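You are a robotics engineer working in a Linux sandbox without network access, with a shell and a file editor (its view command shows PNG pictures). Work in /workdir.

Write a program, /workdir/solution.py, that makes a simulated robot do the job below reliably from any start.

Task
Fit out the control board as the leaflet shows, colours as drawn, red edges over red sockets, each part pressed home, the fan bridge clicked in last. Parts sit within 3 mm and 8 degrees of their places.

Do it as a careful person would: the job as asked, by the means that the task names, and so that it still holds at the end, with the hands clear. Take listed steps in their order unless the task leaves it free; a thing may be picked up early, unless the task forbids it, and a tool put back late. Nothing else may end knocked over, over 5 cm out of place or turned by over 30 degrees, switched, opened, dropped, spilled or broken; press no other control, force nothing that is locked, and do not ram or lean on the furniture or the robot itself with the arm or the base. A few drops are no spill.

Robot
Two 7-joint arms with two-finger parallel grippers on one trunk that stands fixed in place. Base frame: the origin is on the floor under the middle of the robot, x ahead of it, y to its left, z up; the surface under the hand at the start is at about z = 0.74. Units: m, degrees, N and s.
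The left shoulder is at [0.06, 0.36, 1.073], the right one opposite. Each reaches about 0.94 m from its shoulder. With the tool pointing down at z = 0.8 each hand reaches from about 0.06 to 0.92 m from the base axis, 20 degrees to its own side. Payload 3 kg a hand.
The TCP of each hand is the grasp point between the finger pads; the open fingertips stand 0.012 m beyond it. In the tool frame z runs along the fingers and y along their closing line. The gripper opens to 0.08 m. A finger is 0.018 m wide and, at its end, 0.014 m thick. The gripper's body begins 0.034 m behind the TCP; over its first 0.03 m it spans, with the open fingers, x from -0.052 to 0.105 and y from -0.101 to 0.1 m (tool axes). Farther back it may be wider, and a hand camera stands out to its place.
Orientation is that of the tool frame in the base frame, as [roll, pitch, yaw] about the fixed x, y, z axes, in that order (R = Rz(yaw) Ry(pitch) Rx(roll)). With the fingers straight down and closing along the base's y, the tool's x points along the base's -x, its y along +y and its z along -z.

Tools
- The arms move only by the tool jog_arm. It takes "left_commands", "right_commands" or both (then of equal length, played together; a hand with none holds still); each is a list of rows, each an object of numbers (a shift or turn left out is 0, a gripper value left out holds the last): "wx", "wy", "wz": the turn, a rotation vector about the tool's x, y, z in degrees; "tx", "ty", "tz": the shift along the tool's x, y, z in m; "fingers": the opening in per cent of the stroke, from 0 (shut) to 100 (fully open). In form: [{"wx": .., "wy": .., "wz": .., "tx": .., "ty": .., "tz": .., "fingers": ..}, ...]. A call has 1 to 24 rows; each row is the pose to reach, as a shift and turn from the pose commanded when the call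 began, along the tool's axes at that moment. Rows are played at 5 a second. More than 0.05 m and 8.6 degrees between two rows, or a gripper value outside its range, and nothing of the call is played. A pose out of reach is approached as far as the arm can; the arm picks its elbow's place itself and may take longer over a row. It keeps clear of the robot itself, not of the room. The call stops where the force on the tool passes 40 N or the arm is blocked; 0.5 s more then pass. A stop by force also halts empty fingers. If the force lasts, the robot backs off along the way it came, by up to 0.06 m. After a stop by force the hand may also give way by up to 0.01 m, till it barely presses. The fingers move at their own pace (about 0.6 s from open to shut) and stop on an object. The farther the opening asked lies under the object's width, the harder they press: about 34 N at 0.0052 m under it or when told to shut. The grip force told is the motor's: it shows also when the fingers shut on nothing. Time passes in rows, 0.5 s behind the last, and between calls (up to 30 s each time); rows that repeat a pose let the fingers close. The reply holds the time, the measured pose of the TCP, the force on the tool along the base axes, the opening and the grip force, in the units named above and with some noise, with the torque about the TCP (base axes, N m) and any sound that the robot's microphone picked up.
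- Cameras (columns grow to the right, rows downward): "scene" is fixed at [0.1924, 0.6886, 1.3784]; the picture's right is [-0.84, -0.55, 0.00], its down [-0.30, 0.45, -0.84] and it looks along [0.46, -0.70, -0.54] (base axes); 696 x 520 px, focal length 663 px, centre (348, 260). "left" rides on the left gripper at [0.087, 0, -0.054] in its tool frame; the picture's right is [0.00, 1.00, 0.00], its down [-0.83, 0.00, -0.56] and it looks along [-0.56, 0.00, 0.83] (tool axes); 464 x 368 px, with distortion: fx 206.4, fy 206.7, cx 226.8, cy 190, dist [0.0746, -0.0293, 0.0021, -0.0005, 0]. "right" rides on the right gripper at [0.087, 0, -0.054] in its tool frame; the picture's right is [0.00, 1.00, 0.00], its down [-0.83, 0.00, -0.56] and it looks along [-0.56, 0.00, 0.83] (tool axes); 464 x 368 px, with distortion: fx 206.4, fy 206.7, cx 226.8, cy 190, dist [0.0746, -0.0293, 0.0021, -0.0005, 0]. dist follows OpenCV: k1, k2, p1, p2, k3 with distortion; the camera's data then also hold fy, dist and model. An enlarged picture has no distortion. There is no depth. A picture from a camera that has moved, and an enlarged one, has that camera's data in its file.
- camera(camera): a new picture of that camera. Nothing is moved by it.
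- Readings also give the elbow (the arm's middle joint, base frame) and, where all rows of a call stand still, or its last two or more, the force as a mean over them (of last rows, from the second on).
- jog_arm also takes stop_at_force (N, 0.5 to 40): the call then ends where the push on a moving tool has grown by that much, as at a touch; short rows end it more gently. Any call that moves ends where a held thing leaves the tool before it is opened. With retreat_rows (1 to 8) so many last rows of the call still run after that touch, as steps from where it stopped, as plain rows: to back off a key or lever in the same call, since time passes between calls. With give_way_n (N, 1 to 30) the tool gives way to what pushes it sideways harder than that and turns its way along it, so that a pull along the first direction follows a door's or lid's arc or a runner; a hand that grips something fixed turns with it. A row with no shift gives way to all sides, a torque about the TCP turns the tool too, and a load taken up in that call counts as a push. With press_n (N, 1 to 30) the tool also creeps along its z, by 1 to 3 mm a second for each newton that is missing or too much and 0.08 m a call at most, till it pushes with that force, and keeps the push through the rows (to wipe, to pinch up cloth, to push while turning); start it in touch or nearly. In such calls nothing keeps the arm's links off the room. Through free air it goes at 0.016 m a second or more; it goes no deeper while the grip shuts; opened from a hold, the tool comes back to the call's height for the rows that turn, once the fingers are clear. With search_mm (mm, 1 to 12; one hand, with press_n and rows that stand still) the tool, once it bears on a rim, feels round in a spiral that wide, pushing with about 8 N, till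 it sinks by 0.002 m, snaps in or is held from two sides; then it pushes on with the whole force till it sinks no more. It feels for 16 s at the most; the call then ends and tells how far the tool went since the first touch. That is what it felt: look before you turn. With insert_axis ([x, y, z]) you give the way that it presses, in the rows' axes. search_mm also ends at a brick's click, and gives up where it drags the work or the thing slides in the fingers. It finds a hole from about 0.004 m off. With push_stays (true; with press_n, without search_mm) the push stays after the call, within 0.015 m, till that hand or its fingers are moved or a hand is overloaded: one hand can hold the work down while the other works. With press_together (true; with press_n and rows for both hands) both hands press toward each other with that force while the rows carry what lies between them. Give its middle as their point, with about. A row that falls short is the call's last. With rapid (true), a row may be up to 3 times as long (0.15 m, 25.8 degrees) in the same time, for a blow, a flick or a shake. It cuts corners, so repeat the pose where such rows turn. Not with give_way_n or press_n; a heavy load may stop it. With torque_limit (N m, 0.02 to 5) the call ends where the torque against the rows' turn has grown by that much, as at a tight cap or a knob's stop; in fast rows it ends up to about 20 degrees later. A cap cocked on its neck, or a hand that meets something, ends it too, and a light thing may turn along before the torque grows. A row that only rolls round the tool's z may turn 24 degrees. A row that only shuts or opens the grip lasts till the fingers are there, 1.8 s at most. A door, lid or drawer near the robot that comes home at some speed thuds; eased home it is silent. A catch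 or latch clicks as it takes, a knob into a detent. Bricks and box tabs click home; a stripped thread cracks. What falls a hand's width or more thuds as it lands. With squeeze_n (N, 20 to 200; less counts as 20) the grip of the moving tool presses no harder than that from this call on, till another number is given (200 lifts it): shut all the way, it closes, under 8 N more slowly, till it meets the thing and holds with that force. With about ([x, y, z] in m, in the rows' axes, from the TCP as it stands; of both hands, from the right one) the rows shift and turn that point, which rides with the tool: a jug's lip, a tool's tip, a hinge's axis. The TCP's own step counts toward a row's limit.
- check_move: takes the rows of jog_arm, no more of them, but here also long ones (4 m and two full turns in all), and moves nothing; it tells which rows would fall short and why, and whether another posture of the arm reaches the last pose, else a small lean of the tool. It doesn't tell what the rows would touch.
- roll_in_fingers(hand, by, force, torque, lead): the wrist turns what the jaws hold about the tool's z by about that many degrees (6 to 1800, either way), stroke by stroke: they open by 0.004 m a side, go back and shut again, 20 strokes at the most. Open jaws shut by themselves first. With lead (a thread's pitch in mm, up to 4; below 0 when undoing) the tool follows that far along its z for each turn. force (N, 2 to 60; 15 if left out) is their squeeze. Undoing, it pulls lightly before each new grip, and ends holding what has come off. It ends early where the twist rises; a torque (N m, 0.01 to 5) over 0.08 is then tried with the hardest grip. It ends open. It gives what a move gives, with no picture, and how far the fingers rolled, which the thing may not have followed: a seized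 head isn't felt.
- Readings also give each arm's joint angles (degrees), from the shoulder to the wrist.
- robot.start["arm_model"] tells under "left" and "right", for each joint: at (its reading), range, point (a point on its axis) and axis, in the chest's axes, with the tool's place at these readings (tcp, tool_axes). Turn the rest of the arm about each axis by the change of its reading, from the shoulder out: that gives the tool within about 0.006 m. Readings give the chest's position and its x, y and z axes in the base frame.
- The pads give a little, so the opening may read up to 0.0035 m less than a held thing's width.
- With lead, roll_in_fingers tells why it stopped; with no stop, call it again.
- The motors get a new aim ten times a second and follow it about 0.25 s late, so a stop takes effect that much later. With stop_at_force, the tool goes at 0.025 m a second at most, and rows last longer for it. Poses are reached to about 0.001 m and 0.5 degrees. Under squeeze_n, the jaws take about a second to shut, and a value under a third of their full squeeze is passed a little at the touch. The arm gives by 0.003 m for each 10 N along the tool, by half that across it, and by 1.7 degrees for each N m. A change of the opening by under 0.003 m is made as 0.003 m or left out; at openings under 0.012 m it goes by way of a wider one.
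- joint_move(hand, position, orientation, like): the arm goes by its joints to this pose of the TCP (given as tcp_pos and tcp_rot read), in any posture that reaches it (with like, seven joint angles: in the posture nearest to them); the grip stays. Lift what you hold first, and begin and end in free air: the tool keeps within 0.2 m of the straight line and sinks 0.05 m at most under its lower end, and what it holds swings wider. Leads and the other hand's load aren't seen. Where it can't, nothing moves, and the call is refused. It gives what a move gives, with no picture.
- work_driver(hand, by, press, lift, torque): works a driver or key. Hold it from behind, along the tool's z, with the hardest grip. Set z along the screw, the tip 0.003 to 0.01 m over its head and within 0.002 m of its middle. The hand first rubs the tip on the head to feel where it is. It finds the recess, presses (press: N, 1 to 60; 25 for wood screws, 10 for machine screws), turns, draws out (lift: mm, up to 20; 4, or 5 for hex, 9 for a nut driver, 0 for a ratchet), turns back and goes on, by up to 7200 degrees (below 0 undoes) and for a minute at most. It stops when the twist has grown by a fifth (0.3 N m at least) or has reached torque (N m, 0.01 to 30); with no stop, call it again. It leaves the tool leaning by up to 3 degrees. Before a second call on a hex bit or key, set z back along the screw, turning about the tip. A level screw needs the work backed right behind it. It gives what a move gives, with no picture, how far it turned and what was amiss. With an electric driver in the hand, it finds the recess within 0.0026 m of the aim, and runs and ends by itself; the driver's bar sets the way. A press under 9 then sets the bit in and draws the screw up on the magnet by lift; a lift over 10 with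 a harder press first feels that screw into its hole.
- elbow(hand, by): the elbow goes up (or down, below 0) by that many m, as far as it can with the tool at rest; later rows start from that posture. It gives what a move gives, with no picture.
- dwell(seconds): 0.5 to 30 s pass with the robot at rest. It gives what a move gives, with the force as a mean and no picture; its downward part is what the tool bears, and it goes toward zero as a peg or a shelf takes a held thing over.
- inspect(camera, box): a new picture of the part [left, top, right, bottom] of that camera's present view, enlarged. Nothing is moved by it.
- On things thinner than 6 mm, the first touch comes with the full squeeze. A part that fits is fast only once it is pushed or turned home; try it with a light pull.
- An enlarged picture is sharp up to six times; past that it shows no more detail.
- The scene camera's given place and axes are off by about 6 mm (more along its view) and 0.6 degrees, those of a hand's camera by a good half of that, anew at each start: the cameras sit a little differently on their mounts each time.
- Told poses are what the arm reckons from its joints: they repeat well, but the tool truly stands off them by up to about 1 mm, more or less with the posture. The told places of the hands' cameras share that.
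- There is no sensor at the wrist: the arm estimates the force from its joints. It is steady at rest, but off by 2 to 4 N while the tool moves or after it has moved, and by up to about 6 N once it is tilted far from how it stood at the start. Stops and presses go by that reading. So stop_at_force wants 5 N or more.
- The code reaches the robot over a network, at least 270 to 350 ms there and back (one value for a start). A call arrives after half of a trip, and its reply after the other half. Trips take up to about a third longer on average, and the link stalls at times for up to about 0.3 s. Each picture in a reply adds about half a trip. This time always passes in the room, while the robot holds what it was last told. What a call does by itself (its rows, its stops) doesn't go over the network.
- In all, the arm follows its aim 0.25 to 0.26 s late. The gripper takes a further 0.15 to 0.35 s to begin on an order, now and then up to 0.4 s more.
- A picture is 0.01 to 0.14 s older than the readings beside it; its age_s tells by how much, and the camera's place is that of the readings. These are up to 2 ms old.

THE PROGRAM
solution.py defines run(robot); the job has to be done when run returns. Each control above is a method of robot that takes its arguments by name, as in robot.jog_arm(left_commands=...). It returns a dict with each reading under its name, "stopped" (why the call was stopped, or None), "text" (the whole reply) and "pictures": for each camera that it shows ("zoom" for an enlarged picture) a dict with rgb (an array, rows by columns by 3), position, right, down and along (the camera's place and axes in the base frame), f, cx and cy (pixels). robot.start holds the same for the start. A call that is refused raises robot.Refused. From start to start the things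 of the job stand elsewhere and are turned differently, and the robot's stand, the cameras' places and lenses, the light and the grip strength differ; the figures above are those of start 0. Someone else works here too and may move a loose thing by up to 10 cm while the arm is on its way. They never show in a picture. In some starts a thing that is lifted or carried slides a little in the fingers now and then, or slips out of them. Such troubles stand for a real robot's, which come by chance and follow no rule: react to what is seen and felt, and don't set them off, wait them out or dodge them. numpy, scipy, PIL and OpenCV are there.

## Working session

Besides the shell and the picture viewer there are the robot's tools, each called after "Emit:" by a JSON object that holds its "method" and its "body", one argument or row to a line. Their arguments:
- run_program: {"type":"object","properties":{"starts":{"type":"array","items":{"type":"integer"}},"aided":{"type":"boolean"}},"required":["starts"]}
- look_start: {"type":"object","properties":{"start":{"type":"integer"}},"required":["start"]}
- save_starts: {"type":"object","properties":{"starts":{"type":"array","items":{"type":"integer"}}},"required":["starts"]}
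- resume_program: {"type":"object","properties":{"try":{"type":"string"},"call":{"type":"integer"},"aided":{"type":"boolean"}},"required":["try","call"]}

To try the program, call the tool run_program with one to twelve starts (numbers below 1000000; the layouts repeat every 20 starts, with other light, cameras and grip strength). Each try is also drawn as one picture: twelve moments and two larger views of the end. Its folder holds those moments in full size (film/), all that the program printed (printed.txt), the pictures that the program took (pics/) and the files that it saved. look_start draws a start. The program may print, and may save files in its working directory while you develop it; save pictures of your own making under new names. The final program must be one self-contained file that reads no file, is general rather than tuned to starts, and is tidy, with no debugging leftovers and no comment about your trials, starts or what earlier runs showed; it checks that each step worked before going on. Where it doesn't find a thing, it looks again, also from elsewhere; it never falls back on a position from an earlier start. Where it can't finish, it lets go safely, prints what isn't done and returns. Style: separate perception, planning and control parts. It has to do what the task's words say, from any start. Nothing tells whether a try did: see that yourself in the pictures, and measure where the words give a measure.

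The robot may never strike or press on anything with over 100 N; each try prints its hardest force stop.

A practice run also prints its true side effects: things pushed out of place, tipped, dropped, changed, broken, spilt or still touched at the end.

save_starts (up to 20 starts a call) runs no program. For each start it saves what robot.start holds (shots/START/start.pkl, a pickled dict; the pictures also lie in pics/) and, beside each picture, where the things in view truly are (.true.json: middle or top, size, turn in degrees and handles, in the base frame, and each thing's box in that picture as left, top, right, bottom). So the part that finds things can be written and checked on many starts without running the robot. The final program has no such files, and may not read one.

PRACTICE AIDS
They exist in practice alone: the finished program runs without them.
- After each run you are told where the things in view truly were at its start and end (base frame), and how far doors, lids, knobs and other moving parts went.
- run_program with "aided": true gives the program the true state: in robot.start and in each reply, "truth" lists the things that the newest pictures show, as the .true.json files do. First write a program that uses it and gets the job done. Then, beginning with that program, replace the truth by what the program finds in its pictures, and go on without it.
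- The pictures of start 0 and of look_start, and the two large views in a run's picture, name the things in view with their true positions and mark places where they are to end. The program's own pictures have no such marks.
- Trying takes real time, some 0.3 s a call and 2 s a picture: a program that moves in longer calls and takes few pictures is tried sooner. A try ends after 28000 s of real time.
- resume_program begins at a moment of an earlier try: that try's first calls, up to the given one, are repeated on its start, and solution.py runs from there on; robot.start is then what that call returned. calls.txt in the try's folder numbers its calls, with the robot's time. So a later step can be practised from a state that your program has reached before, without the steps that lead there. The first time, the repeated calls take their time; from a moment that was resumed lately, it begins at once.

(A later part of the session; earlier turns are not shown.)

```bash
cd /workdir; cat src/26_layout.py src/30_scene.py src/32_eyes.py
```

```text
# ======================================================================================
# Perception: the cameras, the board, the leaflet, the holders and loose things
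# ======================================================================================

def lattice(x, y, z, step):
    """Points over a level rectangle; all in mm."""
    ticks = [np.linspace(low, high, int((high - low) / step) + 2) for low, high in (x, y)]
    return np.stack(np.meshgrid(*ticks, [z]), -1).reshape(-1, 3) * MM


def across_rim(width, depth, z, apart):
    """Pairs of points just inside and just outside the rim of a level rectangle; all in mm."""
    half = np.array([width, depth, 0]) * MM / 2
    points = lattice(about(0, width), about(0, depth), z, 12)
    outward = np.sign(points) * np.isclose(np.abs(points), half) * [1, 1, 0]
    rim = np.abs(outward).sum(1) == 1
    return [np.concatenate([points[rim] + sign * outward[rim] * gap * MM for gap in apart]) for sign in (-1, 1)]


def masked(view, image):
    """The image with no numbers where the view is blocked, and with a rim of the same."""
    return np.pad(np.where(view.open > 0, image, np.nan).astype(np.float32), 1, constant_values=np.nan)


def contrast(views, images, pairs, frames, most=1.0):
    """For each pose, by how much the images are higher at the first point of each pair than at the second."""
    total = np.zeros(len(frames))
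    for view, image in zip(views, images):
        inner, outer = (sample(masked(view, image), view.pixels(apply(frames, points)) + 1) for points in pairs)
        total += np.nan_to_num(np.clip((inner - outer) / most, -1, 1)).mean(1)
    return total / len(views)


def best_place(rate, around, spans, steps, levels=3):
    """The pose that rates highest when shifted along x, y, z and turned about z (degrees), and its rating."""
    spans, steps = np.array(spans, float), np.array(steps, float)
    for _ in range(levels):
        ticks = [np.arange(-round(span / step), round(span / step) + 1) * step for span, step in zip(spans, steps)]
        moves = np.stack(np.meshgrid(*ticks), -1).reshape(-1, 4)
        frames = np.tile(around, (len(moves), 1, 1))
        frames[:, :3, 3] += moves[:, :3]
        frames[:, :3, :3] = turn("z", moves[:, 3:]) @ around[:3, :3]
        ratings = np.concatenate([rate(frames[n:n + 4000]) for n in range(0, len(frames), 4000)])
        around, spans, steps = frames[ratings.argmax()], np.minimum(spans, steps), steps / 3
    return around, ratings.max()


def white_balance(view):
    """The gains that make the plain surfaces in a picture grey."""
    rgb = view.rgb.reshape(-1, 3)
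    plain = np.median(rgb[(rgb.min(1) > 0.68 * rgb.max(1)) & (rgb.max(1) > 0.25)], 0)
    return plain.mean() / plain


def calibrate_camera(views, openings, levels):
    """How a hand's camera sits off its given place, or None if its pads do not show.

    The views show the hand's own pads at these openings; levels are pairs of a view and the board's pose in it.
    """
    darkness = [-np.log(view.blurred(1.0).mean(2) + 0.05) for view in views]
    rims = [[], []]
    for y in (3, 5, 7):
        for (x, z), (dx, dz) in (((-8.7, -5.2), (-1, -1)), ((8.7, 10.05), (1, 1))):
            for gap in (0.7, 2):
                rims[0].append((x - dx * gap, y, z - dz * gap))
                rims[1].append((x + dx * gap, y, z + dz * gap))
    for z, gap in itertools.product((-2, 2, 6), (0.7, 2)):
        rims[0] += [(8.7, 9.46 - gap, z), (8.7, gap, z)]
        rims[1] += [(8.7, 9.46 + gap, z), (8.7, -gap, z)]

    def rate(frames):
        total = 0
        for view, dark, opening in zip(views, darkness, openings):
            pairs = [np.array(rim) * MM + [0, opening / 2, 0] for rim in rims]
            pairs = [np.concatenate([points, points * [1, -1, 1]]) for points in pairs]
            total += contrast([view], [dark], pairs, view.told @ frames @ inverse(MOUNT), 0.25)
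        return total

    rough, _ = best_place(rate, np.eye(4), (0.012, 0.012, 0.03, 0), (0.0015, 0.0015, 0.003, 1), 2)
    shapes = [pads(opening) for opening in openings]
    start = views[0].told @ rough @ inverse(MOUNT)

    def correction(tool):
        return inverse(MOUNT) @ inverse(tool) @ views[0].told

    def level(tool):
        tilts = [(view.told @ correction(tool) @ inverse(view.camera) @ board)[:2, 2] for view, board in levels]
        return np.r_[np.degrees(np.ravel(tilts)) / 0.05, np.degrees(step_of(correction(tool))[3:]) / 0.5]

    frame, _ = fit_shape(views, shapes, start, (6, 4, 3, 2, 2), level)
    if min(edge_support([view], shape, [frame])[0] for view, shape in zip(views, shapes)) < 0.45:
        return None
    return correction(frame)


def find_board(views, near=None):
    """The rough pose of the board, and how clearly it shows."""
    pairs = across_rim(200, 140, PCB_TOP, (4, 12))
    pairs[0] = np.concatenate([pairs[0], lattice((-85, 85), (-55, 55), PCB_TOP, 25)])
    pairs[1] = np.resize(pairs[1], pairs[0].shape)
    green = [view.colours[..., GREEN] for view in views]
    around, spans = (pose([0.6, 0, TABLE], turn("z", -90)), (0.3, 0.36, 0, 30)) if near is None else (
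        near, (0.03, 0.03, 0, 10))
    return best_place(lambda frames: contrast(views, green, pairs, frames), around, spans, (0.015, 0.015, 1, 10))


def find_leaflet(views, board):
    """The pose of the leaflet's card behind the board, and how well its print agrees (0 to 1)."""
    ink = np.array([[".+#".index(mark) for mark in line] for line in LEAFLET_PRINT], float)
    rows, columns = np.indices(ink.shape).reshape(2, -1)
    points = apply(LEAFLET_LEAN, np.column_stack([columns * 12 - 204, 254.3 - rows * 11.83, 0 * rows]) * MM)
    images = [masked(view, np.where(view.silhouette(board.shape, board.frame) < 0,
                                    -view.blurred(view.f / 100).mean(2), np.nan)) for view in views]

    def rate(frames):
        total = 0
        for view, image in zip(views, images):
            dark = sample(image, view.pixels(apply(frames, points)) + 1)
            shown = np.isfinite(dark)
            count = shown.sum(1, keepdims=True) + 1e-6
            a, b = (np.where(shown, v - np.where(shown, v, 0).sum(1, keepdims=True) / count, 0)
                    for v in (dark, ink.ravel()))
            total += (a * b).sum(1) / np.sqrt((a * a).sum(1) * (b * b).sum(1) + 1e-6) * np.sqrt(shown.mean(1))
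        return total / len(views)

    foot, agreement = best_place(rate, board.frame @ pose([0, 0.17, 0]), (0.12, 0.24, 0, 30), (0.012, 0.015, 1, 5))
    return foot @ LEAFLET_LEAN, agreement


def find_holder(views, around, span, degrees):
    """The pose of a grey holder, and how clearly it shows."""
    pairs = across_rim(160, 110, 4, (2.5, 7))
    darkness = [np.where(view.expected.any(2) | (view.colours[..., NONE] < 0.5), np.nan,
                         -np.log(view.blurred(1.0).mean(2) + 0.02)) for view in views]
    return best_place(lambda frames: contrast(views, darkness, pairs, frames, 0.08), around,
                      (span, span, 0, degrees), (0.008, 0.008, 1, 6))


@dataclass
class Sighting:
    """A patch on the table that nothing known accounts for: its length, and its areas by colour."""
    point: np.ndarray
    length: float
    areas: np.ndarray

    @property
    def vivid(self):
        return self.areas.sum() - self.areas[BLACK]


def standing_out(view):
    """Where a picture is vivid, or much darker than its surroundings."""
    value = view.rgb.max(2)
    small = cv2.resize((value * 200).astype(np.uint8), None, fx=0.2, fy=0.2, interpolation=cv2.INTER_AREA)
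    around = cv2.resize(cv2.medianBlur(small, 2 * int(view.f / 40) + 3), value.shape[::-1]) / 200
    marks = view.colours.copy()
    marks[..., [NONE, PALE]] = 0
    marks[..., BLACK] *= value < 0.45 * around
    return marks * view.open[..., None]


def sightings(view):
    fresh = standing_out(view) * (1 - view.expected)
    mask = cv2.morphologyEx((fresh.max(2) > 0.5).astype(np.uint8), cv2.MORPH_CLOSE, np.ones((3, 3), np.uint8))
    count, labels, stats, centres = cv2.connectedComponentsWithStats(mask)
    found = []
    for n in range(1, count):
        point = view.on_level(centres[n], TABLE + 0.012)
        pixel = apply(inverse(view.camera), point)[2] / view.f
        steep = angle_between(view.camera[:3, 3] - point, UP) < 62
        if steep and stats[n, 4] * pixel ** 2 > 30e-6 and stats[n, 2:4].max() * pixel < 0.22:
            points = view.on_level(np.argwhere(labels == n)[:, ::-1], TABLE + 0.012)
            point = np.average(points, 0, apply(inverse(view.camera), points)[:, 2] ** 3)
            found.append(Sighting(point, stats[n, 2:4].max() * pixel, fresh[labels == n].sum(0) * pixel ** 2))
    return found


# ======================================================================================
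# Perception: what is known of the table
# ======================================================================================

@dataclass(eq=False)
class Thing:
    shape: Shape
    frame: np.ndarray
    kind: Kind = None

    @property
    def middle(self):
        return apply(self.frame, self.shape.centre)


def part_at(kind, frame):
    return Thing(kind.shape, frame, kind)


def gripper_at(tool, opening):
    return [Thing(fingers(opening), tool), Thing(PALM, tool)]


@dataclass
class Scene:
    board: Thing = None
    leaflet: Thing = None
    holders: list = field(default_factory=list)
    loose: list = field(default_factory=list)
    seated: list = field(default_factory=list)

    def things(self, without=None):
        known = [self.board, self.leaflet] + self.holders + self.loose + self.seated
        return [thing for thing in known if thing is not None and thing is not without]

    def obstacles(self, without=None):
        if self.board is None:
            return [Thing(TABLE_TOP, pose([0, 0, TABLE]))]
        return [Thing(shape, pose([*self.board.frame[:2, 3], TABLE])) for shape in (TABLE_TOP, WALLS)] + [
            Thing(CAPACITORS, self.board.frame)] + self.things(without)

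    def socket(self, number):
        """The frame of a part that sits in this socket."""
        name, x, y = BOARD_SOCKETS[number]
        return self.board.frame @ pose(np.array([x, y, PCB_TOP + SOCKET_HEIGHT[name]]) * MM)

    def on_table(self, point):
        x, y = (point - self.board.frame[:3, 3])[:2]
        return -0.24 < x < 0.36 and -0.56 < y < 0.53

    def on_board(self, point):
        return bool((np.abs(apply(inverse(self.board.frame), point)[:2]) < [0.1, 0.07]).all())


class Eyes:
    """Turns the pictures of the hands' cameras into poses; it never moves the robot."""

    def __init__(self, body, scene):
        self.body, self.scene = body, scene
        self.corrections = dict.fromkeys(HANDS, np.eye(4))
        self.balances = dict.fromkeys(HANDS, np.ones(3))
        self.finders = {kind: Finder(kind.shape) for kind in set(STEPS)}

    def plain(self, hand, point=None, size=None):
        """The camera's whole picture, or one of about this size round a point."""
        picture = self.body.picture(hand, point, size, self.corrections[hand])
        return View(picture, self.corrections[hand], self.balances[hand])

    def look(self, hand, point=None, size=None, known=()):
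        """A picture in which the grippers and the known things are noted."""
        view = self.plain(hand, point, size)
        for shape in (fingers(self.body.width(hand)), Shape(PALM.boxes[:2])):
            view.block(shape, self.body.tool(hand))
        for thing in gripper_at(self.body.tool(OTHER[hand]), self.body.width(OTHER[hand])):
            view.block(thing.shape, thing.frame)
        self.note(view, known)
        return view

    def note(self, view, things):
        coarse = view.f < 300
        for thing in things:
            if thing is self.scene.leaflet:
                view.expect(thing.shape, thing.frame, 10 * MM, True)
            elif thing in self.scene.holders:
                view.expect(Shape([np.r_[piece[:7], BLACK] for piece in thing.shape.boxes]), thing.frame, 4 * MM, False)
            else:
                view.expect(thing.shape, thing.frame, 2.5 * MM, coarse or thing.kind is not None)

    def place_leaflet(self, views):
        if views:
            frame, agreement = find_leaflet(views, self.scene.board)
            if agreement > 0.45 or self.scene.leaflet is None:
                self.scene.leaflet = Thing(LEAFLET, frame)

    def place_holders(self, named_views):
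        self.scene.holders = []
        for side in HANDS:
            views = [copy.copy(view) for view in named_views.get(side, [])]
            for view in views:
                view.expected, view.hidden_by = view.expected.copy(), []
                self.note(view, [self.scene.board, self.scene.leaflet])
            if views:
                frame, clearness = find_holder(views, self.scene.board.frame @ pose([-0.25 * SIDE[side], -0.02, 0]), 0.16, 42)
                if clearness > 0.4:
                    self.scene.holders.append(Thing(holder_shape(side), frame))

    def fit_board(self, views, reaches):
        """The board's pose as these views have it, or None where it does not show clearly."""
        board = self.scene.board
        hold = held_near(board.frame, np.array([4, 4, 2]) * MM, np.array([0.1, 0.1, 1]))
        frame, seen = fit_shape(views, board.shape, board.frame, reaches, hold)
        return frame if edge_support(views, board.shape, seen)[0] > 0.55 else None

    def read_board(self, view):
        """The socket for each step of the leaflet, going by the colours on the board."""
        def share(number, colour, points):
            pixels = view.pixels(points, self.scene.socket(number))
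            return sample(view.colours[..., colour], pixels[None]).mean()

        numbers = {name: [n for n, socket in enumerate(BOARD_SOCKETS) if socket[0] == name] for name in SOCKET_HEIGHT}
        patch, rim = lattice((-2, 2), (-8, 8), -SOCKET_HEIGHT["driver"], 2), lattice((-9, 9), (-2, 2), 0, 2)
        numbers["driver"].sort(key=lambda n: share(n, GOLD, patch) > 0.3)
        numbers["fuse"].sort(key=lambda n: share(n, RED, rim) - share(n, GOLD, rim))
        colours = [GOLD, RED] if numbers["fuse"][0] < numbers["fuse"][1] else [RED, GOLD]
        self.scene.board.shape = board_shape(colours)
        return [n for name in SOCKET_HEIGHT for n in numbers[name]]

    def confirm(self, kind, view, frame, shift, degrees):
        """A part's pose near the one expected, or None if the view does not bear one out."""
        match = self.finders[kind].near(view, frame, held_near(frame, np.asarray(shift), degrees))
        return match if match.good else None

    def in_hand(self, kind, view, tool, expected, own=True):
        """The pose of a part between the fingers, also where it has slid or turned there, or None.

        The view is that of the hand's own camera, or else that of the other hand, which places it less exactly.
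        """
        def hold(frame):
            return held_near(frame, np.array([1.2, 0.6, 1.2] if own else [2, 2, 2]) * MM, np.array([1.5, 3, 1.5]), tool)

        def moved(x, z, by=0):
            return tool @ pose(np.array([x, 0, z]) * MM, turn("y", by)) @ inverse(tool) @ expected

        def bettered(best, rivals, support):
            rivals = [match for match in rivals if match.support > support and match.score > best.score]
            return max(rivals, key=lambda match: match.score + 0.2 * match.support, default=best)

        finder = self.finders[kind]
        best = finder.near(view, expected, hold(expected), 2 if own else 4)
        if best.support < 0.85:
            down, sight = unit(-tool[2, [0, 2]] + [0, 0.3]), unit(expected[:3, 3] - view.camera[:3, 3])
            frames = [moved(*by * down) for by in (4, 8)] + [shifted(expected, by * MM * sight) for by in (-9, -4.5, 5)]
            best = bettered(best, [finder.near(view, frame, hold(frame), 1) for frame in frames], best.support + 0.06)
        if best.support < 0.8:
            frames = [moved(x, z, by) for x, z in ((0, 0), (5, 0), (-5, 0), (0, 5), (0, -5)) for by in (0, -15, 15, -35, 35)]
            rivals = [finder.refine([view], frame, (20, 14, 9, 6, 4, 3, 2), hold(frame)) for frame in frames]
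            best = bettered(best, rivals, np.clip(0.75, best.support + 0.08, best.support + 0.25))
        if best.support < 0.7:
            rivals = [finder.near(view, frame, hold(frame), 1) for frame in finder.twins(best.frame)]
            rivals.append(finder.search([view], apply(expected, kind.shape.centre)))
            best = bettered(best, rivals, np.clip(0.75, best.support + 0.15, best.support + 0.25))
        unmoved = alike(best.frame, expected, 1.6 * MM, 3) and best.support > 0.35 and best.colour > 0.25
        return best if best.good or unmoved else None

    def identify(self, views, near, kinds):
        """The part that two close views show about at this place, or None."""
        rays, areas = [], 0
        for view in views:
            patches = patches_toward(view, near, 0.07 if kinds == [BRIDGE] else 0.018)
            if patches:
                middle = np.average([patch.point for patch in patches], 0, [patch.areas.sum() for patch in patches])
                rays.append((view.camera[:3, 3], unit(middle - view.camera[:3, 3])))
                areas = areas + sum(patch.areas for patch in patches)
        if len(rays) < len(views):
            return None
        across = [np.eye(3) - np.outer(along, along) for _, along in rays]
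        prior = np.diag([0.02, 0.02, 5 if kinds == [BRIDGE] else 0.02])
        middle = np.linalg.solve(sum(across) + prior, sum(a @ eye for a, (eye, _) in zip(across, rays)) + prior @ near)
        found = [(self.finders[kind].search(views, middle, TABLE), kind) for kind in kinds if areas[kind.colour] > 20e-6]
        found = [(match.score * kind.shape.radius, match, kind) for match, kind in found
                 if match.good and match.support > max(0.5, 1.12 - match.colour)]
        if not found:
            return None
        _, match, kind = max(found, key=lambda entry: entry[0])
        return part_at(kind, settled(kind, match.frame))


def settled(kind, frame):
    """A measured pose, put right on the table where it all but touches it."""
    above = apply(frame, kind.shape.corners)[:, 2].min() - TABLE
    return shifted(frame, -above * UP) if above < 1.8 * MM else frame


def patches_toward(view, point, within):
    """The sightings that lie about on the line of sight to a point."""
    eye = view.camera[:3, 3]
    return [patch for patch in sightings(view)
            if np.linalg.norm(np.cross(patch.point - eye, unit(point - eye))) < within]


def still_there(views, part):
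    """False if the views show bare table where the part lay."""
    shares = []
    for view in views:
        mask = (view.silhouette(part.shape, part.frame) >= 0) & (view.open > 0)
        if mask.sum() > 30:
            shares.append(standing_out(view).max(2)[mask].mean())
    return max(shares, default=1) > 0.12
```

```bash
cd /workdir; cat src/40_arm.py src/42_room.py
```

```text
# ======================================================================================
# Planning: the arms
# ======================================================================================

class Arm:
    """Kinematics of one arm; joint angles are in radians, one row for each posture."""

    EASY = np.radians([0, 0, 0, 120, 0, 65, -20])
    STIFFNESS = np.array([0.6, 0.15, 1.2, 0.1, 0.25, 0.1, 0.02])
    RADII = np.array([0.075] * 3 + [0.07, 0.06, 0.06, 0.06, 0.065] * 2 + [0.05, 0.055, 0.055])

    def __init__(self, model, chest):
        self.zero = np.radians(model["at"])
        self.low, self.high = np.radians(model["range"]).T
        self.points = apply(chest, model["point"])
        self.axes = unit(model["axis"]) @ chest[:3, :3].T
        self.tool = chest @ pose(model["tcp"], np.transpose(model["tool_axes"]))
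        self.cross = np.cross(np.eye(3)[None], self.axes[:, None])

    def forward(self, angles):
        """The tool's poses, and the points and axes of all joints."""
        change = np.atleast_2d(angles) - self.zero
        link = np.tile(np.eye(4), (len(change), 1, 1))
        step = link.copy()
        points, directions = np.zeros((2, len(change), 7, 3))
        for j, cross in enumerate(self.cross):
            points[:, j] = link[:, :3, :3] @ self.points[j] + link[:, :3, 3]
            directions[:, j] = link[:, :3, :3] @ self.axes[j]
            by = change[:, j, None, None]
            step[:, :3, :3] = np.eye(3) + np.sin(by) * cross + (1 - np.cos(by)) * (cross @ cross)
            step[:, :3, 3] = self.points[j] - step[:, :3, :3] @ self.points[j]
            link = link @ step
        return link @ self.tool, points, directions

    def strain(self, angles):
        """How awkward postures are: far from the easy one, or near the end of a joint's range."""
        spare = np.minimum(angles - self.low, self.high - angles)
        return (self.STIFFNESS * (angles - self.EASY) ** 2 + 12 * np.maximum(0.45 - spare, 0) ** 2).sum(-1)

    def solve(self, targets, seeds, rounds=30, ease=0.5):
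        """Postures for the target poses, begun at the seeds, and whether each one gets there."""
        angles = np.array(seeds, float)
        for n in range(rounds + 1):
            tools, points, directions = self.forward(angles)
            spin = Rotation.from_matrix(targets[:, :3, :3] @ tools[:, :3, :3].transpose(0, 2, 1)).as_rotvec()
            error = np.concatenate([targets[:, :3, 3] - tools[:, :3, 3], 0.3 * spin], 1)
            if n == rounds:
                break
            lever = np.cross(directions, tools[:, None, :3, 3] - points)
            jacobian = np.concatenate([lever, 0.3 * directions], 2).transpose(0, 2, 1)
            slope = self.STIFFNESS * (angles - self.EASY)
            slope += 12 * (np.maximum(0.45 - self.high + angles, 0) - np.maximum(0.45 - angles + self.low, 0))
            drift = np.clip(-slope * ease, -0.15, 0.15) * (n < rounds - 6)
            wanted = error - np.einsum("nij,nj->ni", jacobian, drift)
            push = np.linalg.solve(jacobian @ jacobian.transpose(0, 2, 1) + 2e-4 * np.eye(6), wanted[..., None])
            step = drift + np.einsum("nij,ni->nj", jacobian, push[..., 0])
            step *= np.minimum(1, 0.5 / (np.abs(step).max(1, keepdims=True) + 1e-9))
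            angles = np.clip(angles + step, self.low + 0.08, self.high - 0.08)
        return angles, np.linalg.norm(error, axis=1) < 1.5 * MM

    def postures(self, targets):
        """Several postures for each target pose, and their strains (endless where they fall short)."""
        seeds = np.tile(self.EASY, (6, 1))
        seeds[:, [4, 6]] = np.radians(list(itertools.product((-45, 45), (-150, -45, 60))))
        angles, reached = self.solve(np.repeat(targets, len(seeds), 0), np.tile(seeds, (len(targets), 1)))
        strains = np.where(reached, self.strain(angles), np.inf)
        return angles.reshape(len(targets), -1, 7), strains.reshape(len(targets), -1)

    def spheres(self, angles):
        """The middles of the spheres that hold the links, for each posture; RADII gives their sizes."""
        tools, points, directions = self.forward(angles)
        shoulder, upper, elbow, wrist, flange = (points[:, j] for j in (1, 2, 3, 5, 6))
        middles = [shoulder + (upper - shoulder) * share for share in (0.3, 0.65, 1)]
        for sign in (-1, 1):
            middles += [elbow + (wrist - elbow) * share + sign * 0.05 * directions[:, 3 if share < 0.3 else 5]
                        for share in (0, 0.25, 0.5, 0.75, 1)]
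        middles += [flange - tools[:, :3, 2] * back for back in (0.02, 0.07, 0.12)]
        return np.stack(middles, 1)


# ======================================================================================
# Planning: room to move
# ======================================================================================

def clearance(things, points, radii=0.0, enough=0.03):
    """For each row of spheres, the least distance to any of the things, up to enough."""
    radii = np.broadcast_to(radii, points.shape[1])
    least = np.full(len(points), enough)
    if len(points) == 0:
        return least
    low, high = points.min(0) - radii[:, None] - enough, points.max(0) + radii[:, None] + enough
    for thing in things:
        corners = apply(thing.frame, thing.shape.corners)
        some = np.flatnonzero(((high > corners.min(0)) & (low < corners.max(0))).all(1))
        if len(some):
            local = apply(inverse(thing.frame), points[:, some])
            outside = np.maximum(np.abs(local - thing.shape.centre) - (thing.shape.high - thing.shape.centre), 0)
            rows, columns = np.nonzero(np.linalg.norm(outside, axis=2) - radii[some] < least[:, None])
            np.minimum.at(least, rows, thing.shape.gap(local[rows, columns]) - radii[some][columns])
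    return least


def finger_skin(boxes, spacing):
    """Points on the shut fingers, and the way that each moves as they open."""
    points = [Shape([piece]).skin(spacing) for piece in boxes]
    sides = np.repeat(np.sign(boxes[:, 1]), [len(some) for some in points])
    return np.concatenate(points), np.outer(sides, [0, 0.5, 0])


PALM_SKIN = PALM.skin(13 * MM)
FINGER_SKIN, TIP_SKIN = finger_skin(fingers(0).boxes, 4.5 * MM), finger_skin(fingers(0).boxes[::3], 6.2 * MM)


def finger_clearance(things, tools, openings, skin=FINGER_SKIN, enough=5 * MM):
    return clearance(things, apply(tools, skin[0] + skin[1] * np.reshape(openings, (-1, 1, 1))), 0, enough)


def gripper_clearance(things, tools, openings, enough=5 * MM):
    """For each pose of a gripper, its distance from the things; the palm is kept farther off than the fingers."""
    return np.minimum(finger_clearance(things, tools, openings, enough=enough),
                      clearance(things, apply(tools, PALM_SKIN), 3 * MM, enough))


def comfort(gap):
    """The worth of a gap: nothing is lost where it is wide, and all where it is too tight."""
    return np.where(gap < 1.2 * MM, -np.inf, -0.8 * ramp(gap, 4.5 * MM, 1.2 * MM) ** 2)


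# ======================================================================================
# Planning: grips
# ======================================================================================

@dataclass(eq=False)
class Grip:
    """The tool's pose in the frame of a part, the width between the pads there, and how good the hold is."""
    tool: np.ndarray
    width: float
    merit: float = 0.0

    @property
    def opening(self):
        return float(opening_for(self.width))


def opening_for(width):
    return np.maximum(width + 7 * MM, 14 * MM)


def on_pad(x, z):
    return (np.abs(x) < 7.6 * MM) & (z > -4 * MM) & (z < 11 * MM)


def grips_across(kind, hold, axis):
    """All ways to close the fingers square on two faces of one box of a part."""
    middle, half = hold[:3], hold[3:6]
    ticks = [[0] if k == axis else np.arange(-h + 0.4 * MM, h, 0.8 * MM) for k, h in enumerate(half)]
    face = np.stack(np.meshgrid(*ticks), -1).reshape(-1, 3)
    skin = kind.shape.skin(1.5 * MM) - middle
    wider = skin[np.abs(skin[:, axis]) > half[axis] + 0.7 * MM]
    places = np.stack(np.meshgrid(np.arange(-12, 13, 2), [0], np.arange(-26, 11, 1.5)), -1).reshape(-1, 3) * MM
    closing = np.eye(3)[axis]
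    for degrees in range(0, 360, 15):
        rotation = axes(closing, np.roll(closing, 1)) @ turn("y", degrees)
        area = 0.64 * on_pad(*((face @ rotation)[:, k] - places[:, k, None] for k in (0, 2))).sum(1)
        x, z = ((wider @ rotation)[:, k] - places[:, k, None] for k in (0, 2))
        in_the_way = ((np.abs(x) < 10.8 * MM) & (z < FINGERTIP + 2 * MM)).any(1)
        too_deep = (skin @ rotation)[:, 2].min() - places[:, 2] < -28 * MM
        for n in np.flatnonzero((area > 8) & ~in_the_way & ~too_deep):
            tool = pose(middle + rotation @ places[n], rotation)
            off_centre = abs((tool[:3, 3] - kind.shape.centre) @ rotation[:, 0])
            yield tool, 2 * half[axis], np.sqrt(min(area[n], 120) / 120) - 12 * off_centre


@functools.cache
def square_grips(kind):
    """Tool poses, widths and merits of all grips that lie flat on a part."""
    found = [grip for hold in kind.holds for axis in range(3) if 2 * hold[3 + axis] < STROKE - 12 * MM
             for grip in grips_across(kind, hold, axis)]
    return tuple(map(np.array, zip(*found)))


def rough_grips(part):
    """The same for grips from about above that need not lie flat; none bears on the side of a pin or a blade."""
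    solid = Shape(part.shape.boxes[part.shape.half.min(1) > 0.5 * MM])
    skin, found = part.shape.skin(part.shape.radius / 12), []
    firm, skin = solid.gap(skin) < 0.1 * MM, skin - part.shape.centre
    for yaw, tilt, lean in itertools.product(range(0, 180, 10), (0, -15, 15, -30, 30), (0, -8, 8, -16, 16, -24, 24)):
        rotation = part.frame[:3, :3].T @ turn("z", yaw) @ DOWN @ turn("yx", (tilt, lean))
        askew = np.degrees(np.arccos(min(np.abs(rotation[:, 1]).max(), 1)))
        end_on = abs(rotation[2, 1]) > 0.97
        x, y, z = (skin @ rotation).T
        for aside, back in itertools.product(np.array([0, -3, 3]) * MM, np.arange(2, 16, 3) * MM) if askew < 36 else ():
            between = (np.abs(x - aside) < 9.5 * MM) & (z + back < FINGERTIP + MM)
            touched = on_pad(x - aside, z + back) & (firm | end_on)
            if touched.sum() < 20:
                continue
            low, high = y[between].min(), y[between].max()
            missed = max(y[touched].min() - low, high - y[touched].max())
            if missed < 2 * MM and high - low < STROKE - 12 * MM:
                tool = pose(part.shape.centre + rotation @ [aside, (low + high) / 2, -back], rotation)
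                flaws = (askew / 30) ** 2 + 0.4 * end_on + 40 * (back + abs(aside)) + 200 * missed
                found.append((tool, high - low, 0.6 - flaws))
    return tuple(map(np.array, zip(*found)))


def best_of_each(keys, scores):
    """The numbers of the best among those with like keys, the best first."""
    order = np.argsort(-scores)[:np.isfinite(scores).sum()]
    if len(order) == 0:
        return order
    return order[np.sort(np.unique(np.rint(keys[order]).astype(int), axis=0, return_index=True)[1])]


def turn_keys(tools):
    return 20 * np.reshape(tools[:, :3, :3], (len(tools), 9))


def lean_of(tools):
    """How far tools point away from straight down, in degrees."""
    return np.degrees(np.arccos(np.clip(-tools[..., 2, 2], -1, 1)))


def seen_from(frame, things):
    return [Thing(thing.shape, inverse(frame) @ thing.frame) for thing in things]


def clear_grips(grips, rate, things):
    """The best grips of each orientation and depth that keep clear of things given in the part's frame.

    rate(tools) gives what each pose is worth besides its hold and its room.
    """
    tools, widths, merits = grips
    merits = merits + rate(tools)
    tools, widths, merits = (values[np.isfinite(merits)] for values in (tools, widths, merits))
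    depths = (tools[:, :3, 3] * tools[:, :3, 2]).sum(1)
    chosen = best_of_each(np.column_stack([turn_keys(tools), depths / (2.2 * MM), widths / (4 * MM)]),
                          merits + comfort(finger_clearance(things, tools, opening_for(widths), TIP_SKIN)))
    tools = np.concatenate([tools[chosen], tools[chosen] @ HALF_TURN])
    widths, merits = np.tile(widths[chosen], 2), np.tile(merits[chosen], 2)
    merits = merits + comfort(np.minimum(finger_clearance(things, tools, widths),
                                         gripper_clearance(things, tools, opening_for(widths))))
    return [Grip(tools[n], widths[n], merits[n]) for n in np.argsort(-merits) if np.isfinite(merits[n])]


def unlike(grips, scores=None):
    """The best grip of each orientation, the best first."""
    scores = np.array([grip.merit for grip in grips] if scores is None else scores)
    return best_of_each(turn_keys(np.reshape([grip.tool for grip in grips], (-1, 4, 4))), scores)
```

```bash
cd /workdir; cat src/44_plan.py
```

```text
# ======================================================================================
# Planning: picks, hand-overs and routes
# ======================================================================================

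HOVER = 0.07
STRAIN_COST = 0.12
LEG = np.radians(90)
MEETING_PLACES = ((-0.19, 0.04, 0.07), (-0.19, 0, 0.07), (-0.19, 0.04, 0.09), (-0.18, 0, 0.09), (-0.18, 0, 0.11),
                  (-0.17, -0.04, 0.13), (-0.17, -0.07, 0.2), (-0.05, -0.1, 0.27))


@dataclass
class Stance:
    """A pose of a hand, with the postures there and at HOVER behind it."""
    hand: str
    tool: np.ndarray
    posture: np.ndarray
    hover: np.ndarray
    strain: float


@dataclass
class Meeting:
    """Where one hand shows a part and the other takes it from its top."""
    giver: Stance
    taker: Stance
    top: Grip
    merit: float


@dataclass
class Pick:
    stance: Stance
    grip: Grip
    merit: float


def upright_worth(limit, cost):
    """Rates tool poses in a part's frame by how straight they come down on its top."""
    return lambda tools: np.where(lean_of(tools) < limit, -cost * lean_of(tools) / 15, -np.inf)


def from_above(tools):
    """Rates tool poses by how straight they come down on the table."""
    return np.where(lean_of(tools) < 58, -0.25 * (lean_of(tools) / 45) ** 2, -np.inf)


class Planner:
    def __init__(self, arms, scene):
        self.arms, self.scene = arms, scene
        self.failed = []
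        self.rests = {hand: self.stances(hand, [pose([0.36, SIDE[hand] * 0.4, 1.03], DOWN)], [])[0].posture
                      for hand in HANDS}
        self.resting = {hand: self.limbs(hand, self.rests[hand]) for hand in HANDS}

    def stances(self, hand, tools, things):
        """For each pose, the easiest stance whose links keep clear of the things, or None.

        A pose near one at which something has failed counts as a hard one.
        """
        arm, tools = self.arms[hand], np.array(tools)
        angles, strains = arm.postures(tools)
        gaps = clearance(things, arm.spheres(angles.reshape(-1, 7)), arm.RADII).reshape(strains.shape)
        strains = np.where(gaps > 5 * MM, strains + 2 * ramp(gaps, 0.03, 0), np.inf)
        for failed in self.failed:
            strains[np.abs((tools - failed)[:, :3] * [1, 1, 1, 10]).max((1, 2)) < 0.3] += 5
        rows, best = np.arange(len(tools)), strains.argmin(1)
        hovers, reached = arm.solve(backed(tools, HOVER), angles[rows, best], 14, 0.1)
        reached &= np.isfinite(strains[rows, best]) & (clearance(things, arm.spheres(hovers), arm.RADII) > 5 * MM)
        return [Stance(hand, tools[n], angles[n, best[n]], hovers[n], strains[n, best[n]]) if reached[n] else None
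                for n in rows]

    def seats(self, kind, socket):
        frame = self.scene.socket(socket)
        return [frame, frame @ HALF_TURN] if kind.either_way else [frame]

    def seating(self, hand, kind, grip, socket):
        """The easiest stance that sets a part held like this into its socket, or None."""
        if lean_of(grip.tool) > 34 or abs(grip.tool[2, 1]) > 0.2 or np.linalg.norm(grip.tool[:2, 3]) > 0.02:
            return None
        things = self.scene.obstacles()
        tools = np.array([seat @ grip.tool for seat in self.seats(kind, socket)])
        tools = tools[gripper_clearance(things, tools, grip.width + 3 * MM) > 0.3 * MM]
        found = [stance for stance in self.stances(hand, tools, things) if stance] if len(tools) else []
        return min(found, key=lambda stance: stance.strain, default=None)

    def tops(self, kind, socket):
        """The grips straight from above with which a part can be seated."""
        def rate(tools):
            off_centre = np.abs(((tools[:, :3, 3] - kind.shape.centre) * tools[:, :3, 0]).sum(1))
            return np.where(off_centre < 1.1 * MM, upright_worth(1, 0)(tools), -np.inf)
        found = clear_grips(square_grips(kind), rate, seen_from(self.scene.socket(socket), self.scene.obstacles()))
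        return [grip for grip in found if grip.merit > found[0].merit - 0.5]

    def meeting(self, hand, grip, top):
        """The easiest place and orientation for passing a part to the other hand, or None."""
        giving, taking = grip.tool[:3, 2], top.tool[:3, 2]
        own = axes(giving + taking + 1e-3 * top.tool[:3, 0], giving - taking)
        across = axes(-UP, [0, -SIDE[hand], 0])
        turns = [turn("zx", (yaw, pitch)) @ across @ turn("z", roll) @ own.T for roll in range(0, 360, 30)
                 for yaw, pitch in ((0, 0), (25, 0), (-25, 0), (0, 20), (0, -20), (0, 35), (0, -35))]
        things, found = self.scene.obstacles(), []
        for x, y, height in MEETING_PLACES:
            place = apply(self.scene.board.frame, [x, y, height])
            frames = np.array([pose(place, rotation) for rotation in turns])
            for held, back in ((grip, 0), (grip, HOVER), (top, 0), (top, HOVER)):
                frames = frames[gripper_clearance(things, backed(frames @ held.tool, back), STROKE, 0.03) > 0.018]
            if len(frames):
                pairs = zip(self.stances(hand, frames @ grip.tool, things),
                            self.stances(OTHER[hand], frames @ top.tool, things))
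                found += [Meeting(giver, taker, top, -STRAIN_COST * (giver.strain + taker.strain) - 3 * height)
                          for giver, taker in pairs if giver and taker]
            if any(meeting.merit > -0.9 for meeting in found):
                break
        return max(found, key=lambda meeting: meeting.merit, default=None)

    def handover(self, hand, kind, grip, socket):
        """The best way to pass a part that is held like this on to the other hand, or None."""
        tops, found = self.tops(kind, socket), []
        if not tops:
            return None
        tools, widths = np.array([top.tool for top in tops]), np.array([top.width for top in tops])
        giver = gripper_at(grip.tool, grip.width)[:1] + gripper_at(grip.tool, grip.opening)
        gaps = np.minimum(finger_clearance(giver, tools, widths), gripper_clearance(giver, tools, opening_for(widths)))
        scores = np.array([top.merit for top in tops]) + comfort(gaps + 0.8 * MM)
        for n in unlike(tops, scores):
            if found and scores[n] < max(merit for merit, _ in found) + 0.4:
                break
            seating = self.seating(OTHER[hand], kind, tops[n], socket)
            meeting = seating and self.meeting(hand, grip, tops[n])
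            if meeting:
                found.append((scores[n] + meeting.merit - STRAIN_COST * seating.strain, meeting))
        return max(found, key=lambda pair: pair[0], default=(0, None))[1]

    def picks(self, part, grips):
        """The best of the grips that a hand can reach, the best first."""
        things, found = self.scene.obstacles(part), []
        grips = [grips[n] for n in unlike(grips)[:20]]
        for hand in HANDS if grips else ():
            stances = self.stances(hand, [part.frame @ grip.tool for grip in grips], things + self.resting[OTHER[hand]])
            found += [Pick(stance, grip, grip.merit - STRAIN_COST * stance.strain)
                      for stance, grip in zip(stances, grips) if stance]
        return sorted(found, key=lambda pick: -pick.merit)

    def direct_pick(self, part, socket):
        """The best pick after which the same hand can seat the part, or None."""
        things, found = self.scene.obstacles(part), []
        for seat in self.seats(part.kind, socket):
            grips = clear_grips(square_grips(part.kind),
                                lambda tools: from_above(part.frame @ tools) + upright_worth(31, 0.15)(tools),
                                seen_from(part.frame, things) + seen_from(seat, things))
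            for pick in self.picks(part, grips)[:6]:
                seating = self.seating(pick.stance.hand, part.kind, pick.grip, socket)
                if seating:
                    found.append(Pick(pick.stance, pick.grip, pick.merit - STRAIN_COST * seating.strain))
        return max(found, key=lambda pick: pick.merit, default=None)

    def passing_pick(self, part, socket):
        """The best pick after which the other hand can take the part over, or None."""
        around, grips = seen_from(part.frame, self.scene.obstacles(part)), []
        for top in self.tops(part.kind, socket):
            def rate(tools):
                apart = tools[:, :3, 2] @ top.tool[:3, 2] < 0.1
                return np.where(apart, top.merit - 1, -np.inf) + from_above(part.frame @ tools)
            taker = gripper_at(top.tool, top.width)[:1] + gripper_at(top.tool, top.opening)
            grips += clear_grips(square_grips(part.kind), rate, around + taker)
        for pick in self.picks(part, grips)[:5]:
            if self.handover(pick.stance.hand, part.kind, pick.grip, socket):
                return pick
        return None

    def any_pick(self, part):
        """The best pick that merely lifts the part, or None."""
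        around = seen_from(part.frame, self.scene.obstacles(part))
        grips = [grip for some in (square_grips(part.kind), rough_grips(part)) if some
                 for grip in clear_grips(some, lambda tools: from_above(part.frame @ tools), around)]
        return next(iter(self.picks(part, grips)), None)

    def pick(self, part, socket):
        """A pick that leads on to the socket if there is a good one, else one to move the part to a better place."""
        found = None
        for plan, worth in ((self.direct_pick, 0.3), (self.passing_pick, 0), (lambda *_: self.any_pick(part), -1.3)):
            if found is None or found.merit < worth + 0.5:
                pick = plan(part, socket)
                if pick and (found is None or pick.merit + worth > found.merit):
                    found = Pick(pick.stance, pick.grip, pick.merit + worth)
        return found

    def free_spots(self, near):
        """Places well on the table with room all round, the best first."""
        board = self.scene.board.frame
        spots = apply(board, lattice((-400, 400), (-120, 70), 10, 20))
        spots = spots[spots[:, 0] > board[0, 3] - 0.125]
        room = clearance(self.scene.things(), spots[:, None], enough=0.06)
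        room = np.minimum(room, clearance([self.scene.leaflet], spots[:, None], enough=0.15) / 2)
        worth = room - 0.03 * np.linalg.norm(spots - near, axis=1) - 0.1 * np.maximum(board[0, 3] - spots[:, 0], 0)
        return spots[best_of_each(spots / 0.06, worth)]

    def lay_downs(self, hand, load, near):
        """Stances that lay a held part on a free spot, all unlike each other; those that leave it upright come first."""
        kind, grip = load.kind, load.grip
        things, spots = self.scene.obstacles(), self.free_spots(near)[:24]
        along, closing = grip.tool[:3, 2], grip.tool[:3, 1]
        downs = [(share, unit(way + share * (along - way))) for way in kind.shape.ways_down() for share in (0, 0.25, 0.6, 1)
                 if way @ along > -0.3]
        downs.sort(key=lambda pair: angle_between(pair[1], along) + 150 * pair[0] - 45 * (pair[1][2] < -0.99)
                   + 60 * abs(pair[1] @ closing))
        for _, down in downs:
            level = DOWN @ axes(closing, down).T
            rest = pose([*-(level @ kind.shape.centre)[:2], -(kind.shape.corners @ level.T)[:, 2].min()], level)
            frames = np.array([pose([*spot[:2], TABLE], turn("z", yaw)) @ rest for spot in spots for yaw in (0, 90, 180, 270)])
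            gaps = np.minimum(gripper_clearance(things, frames @ grip.tool, grip.opening + 6 * MM),
                              clearance(self.scene.things(), apply(frames, kind.shape.skin(6 * MM)), 15 * MM))
            clear = np.flatnonzero(gaps > 0.8 * MM)
            stances = self.stances(hand, frames[clear] @ grip.tool, things) if len(clear) else []
            worth = np.array([-stance.strain - 0.03 * n if stance else -np.inf for n, stance in zip(clear, stances)])
            aside = (frames[clear, 1, 3] - self.scene.board.frame[1, 3]) / 0.2
            yield from (stances[n] for n in best_of_each(np.column_stack([aside, clear % 4]), worth))

    def putting_down(self, hand, load, near, socket):
        """The stance that lays a held part where it is best picked up for its socket, or None."""
        found = []
        for stance in itertools.islice(self.lay_downs(hand, load, near), 14):
            pick = self.pick(part_at(load.kind, stance.tool @ inverse(load.grip.tool)), socket)
            found.append(((pick.merit if pick else -3) - STRAIN_COST * stance.strain, stance))
            if found[-1][0] > -0.2 - 0.03 * len(found):
                break
        return max(found, key=lambda pair: pair[0], default=(0, None))[1]

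    def viewpoints(self, hand, point, ways):
        """Postures whose camera has a free sight of a point, with their yaws; ways are (yaw, tilt, distance)."""
        things = self.scene.obstacles()
        cameras = np.array([pose(point, turn("yz", (tilt, yaw)) @ DOWN @ MOUNT[:3, :3]) @ pose([0, 0, -away])
                            for yaw, tilt, away in ways])
        tools = cameras @ inverse(MOUNT)
        sight = point + unit(cameras[:, None, :3, 3] - point) * np.arange(0.03, 0.15, 0.006)[:, None]
        free = (gripper_clearance(things, tools, STROKE, 0.03) > 0.02) & (clearance(things, sight) > 2 * MM)
        return [(stance.posture, way[0]) for stance, way, clear in zip(self.stances(hand, tools, things), ways, free)
                if stance and clear]

    def limbs(self, hand, posture, opening=STROKE):
        """An arm as things to keep clear of."""
        arm = self.arms[hand]
        links = [np.r_[middle, [0.85 * radius] * 3, 0, NONE] for middle, radius in zip(arm.spheres(posture)[0], arm.RADII)]
        return [Thing(Shape(links), np.eye(4))] + gripper_at(arm.forward(posture)[0][0], opening)

    def gaps(self, hand, postures, opening, load, things):
        """For each posture, how far the arm, its gripper and its load are from the things."""
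        arm = self.arms[hand]
        tools = arm.forward(postures)[0]
        gaps = np.minimum(gripper_clearance(things, tools, opening, 0.03), clearance(things, arm.spheres(postures), arm.RADII))
        if load is None:
            return gaps
        return np.minimum(gaps, clearance(things, apply(tools @ inverse(load.grip.tool), load.kind.shape.skin(8 * MM))))

    def beneath(self, goal, start, load):
        """The posture, if any, that holds a load low under a stance, leaning as it does at the start."""
        arm = self.arms[goal.hand]
        now = arm.forward(start)[0][0]
        for height in (0.05, 0.07, 0.09) if lean_of(now) < 65 else ():
            tools = np.array([pose([*goal.tool[:2, 3], TABLE + height], turn("z", yaw) @ now[:3, :3])
                              for yaw in range(-120, 121, 20)])
            postures, reached = arm.solve(tools, np.tile(start, (len(tools), 1)))
            reached &= self.gaps(goal.hand, postures, load.grip.width, load, self.scene.obstacles()) > 0.02
            if reached.any():
                return [min(postures[reached], key=lambda posture: distance(posture, start) + distance(posture, goal.posture))]
        return []

    def level_way(self, hand, start, goal, height, nearest, farthest):
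        """Stops that take the tool along a straight line, raised to a height and kept between two values of x."""
        arm = self.arms[hand]
        ends = arm.forward([start, goal])[0][:, :3, 3]
        count = int(max(np.abs(goal - start).max() / (0.8 * LEG), distance(*ends) / 0.18)) + 2
        seeds, line = np.linspace(start, goal, count), np.linspace(*ends, count)
        tools = arm.forward(seeds)[0]
        tools[:, :3, 3] = np.clip(line, [nearest, -1, TABLE + height], [farthest, 1, 2])
        postures, reached = arm.solve(tools, seeds, 20, 0.1)
        reached[[0, -1]] &= np.linalg.norm(tools[[0, -1], :3, 3] - ends, axis=1) > 0.01
        return list(postures[reached])

    def routes(self, hand, start, goal, opening, load, others):
        """Lists of postures that lead from start to goal well clear of everything.

        A load goes low over the table and away from its edge, so that it stays within reach if it falls.
        """
        arm, things = self.arms[hand], self.scene.obstacles() + others
        ends, places = self.gaps(hand, np.array([start, goal]), opening, load, things), arm.forward([start, goal])[0][:, :3, 3]
        middle = self.scene.board.frame[0, 3] if self.scene.board else 0.6
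        ways = [(height, middle - 0.1 if load else 0, middle + out)
                for height in ((0.05, 0.07, 0.09, 0.12, 0.15) if load else ()) + (0.2, 0.28, 0.36) for out in (1, 0, -0.05, -0.1)]
        ways.sort(key=lambda way: way[0] + 0.7 * max(middle - way[2], 0))
        for stops in itertools.chain([] if load else [[]], (self.level_way(hand, start, goal, *way) for way in ways),
                                     [[self.rests[hand]]]):
            legs = list(zip([start] + stops, stops + [goal]))
            path = np.concatenate([np.linspace(a, b, int(np.abs(b - a).max() / 0.07) + 6) for a, b in legs])
            allowed = ends - 3 * MM + 0.12 * np.linalg.norm(arm.forward(path)[0][:, None, :3, 3] - places, axis=2)
            if (self.gaps(hand, path, opening, load, things) >= np.minimum(allowed.min(1), 0.022)).all():
                yield [stop for a, b in legs for stop in np.linspace(a, b, int(np.abs(b - a).max() / LEG) + 2)[1:]]
```

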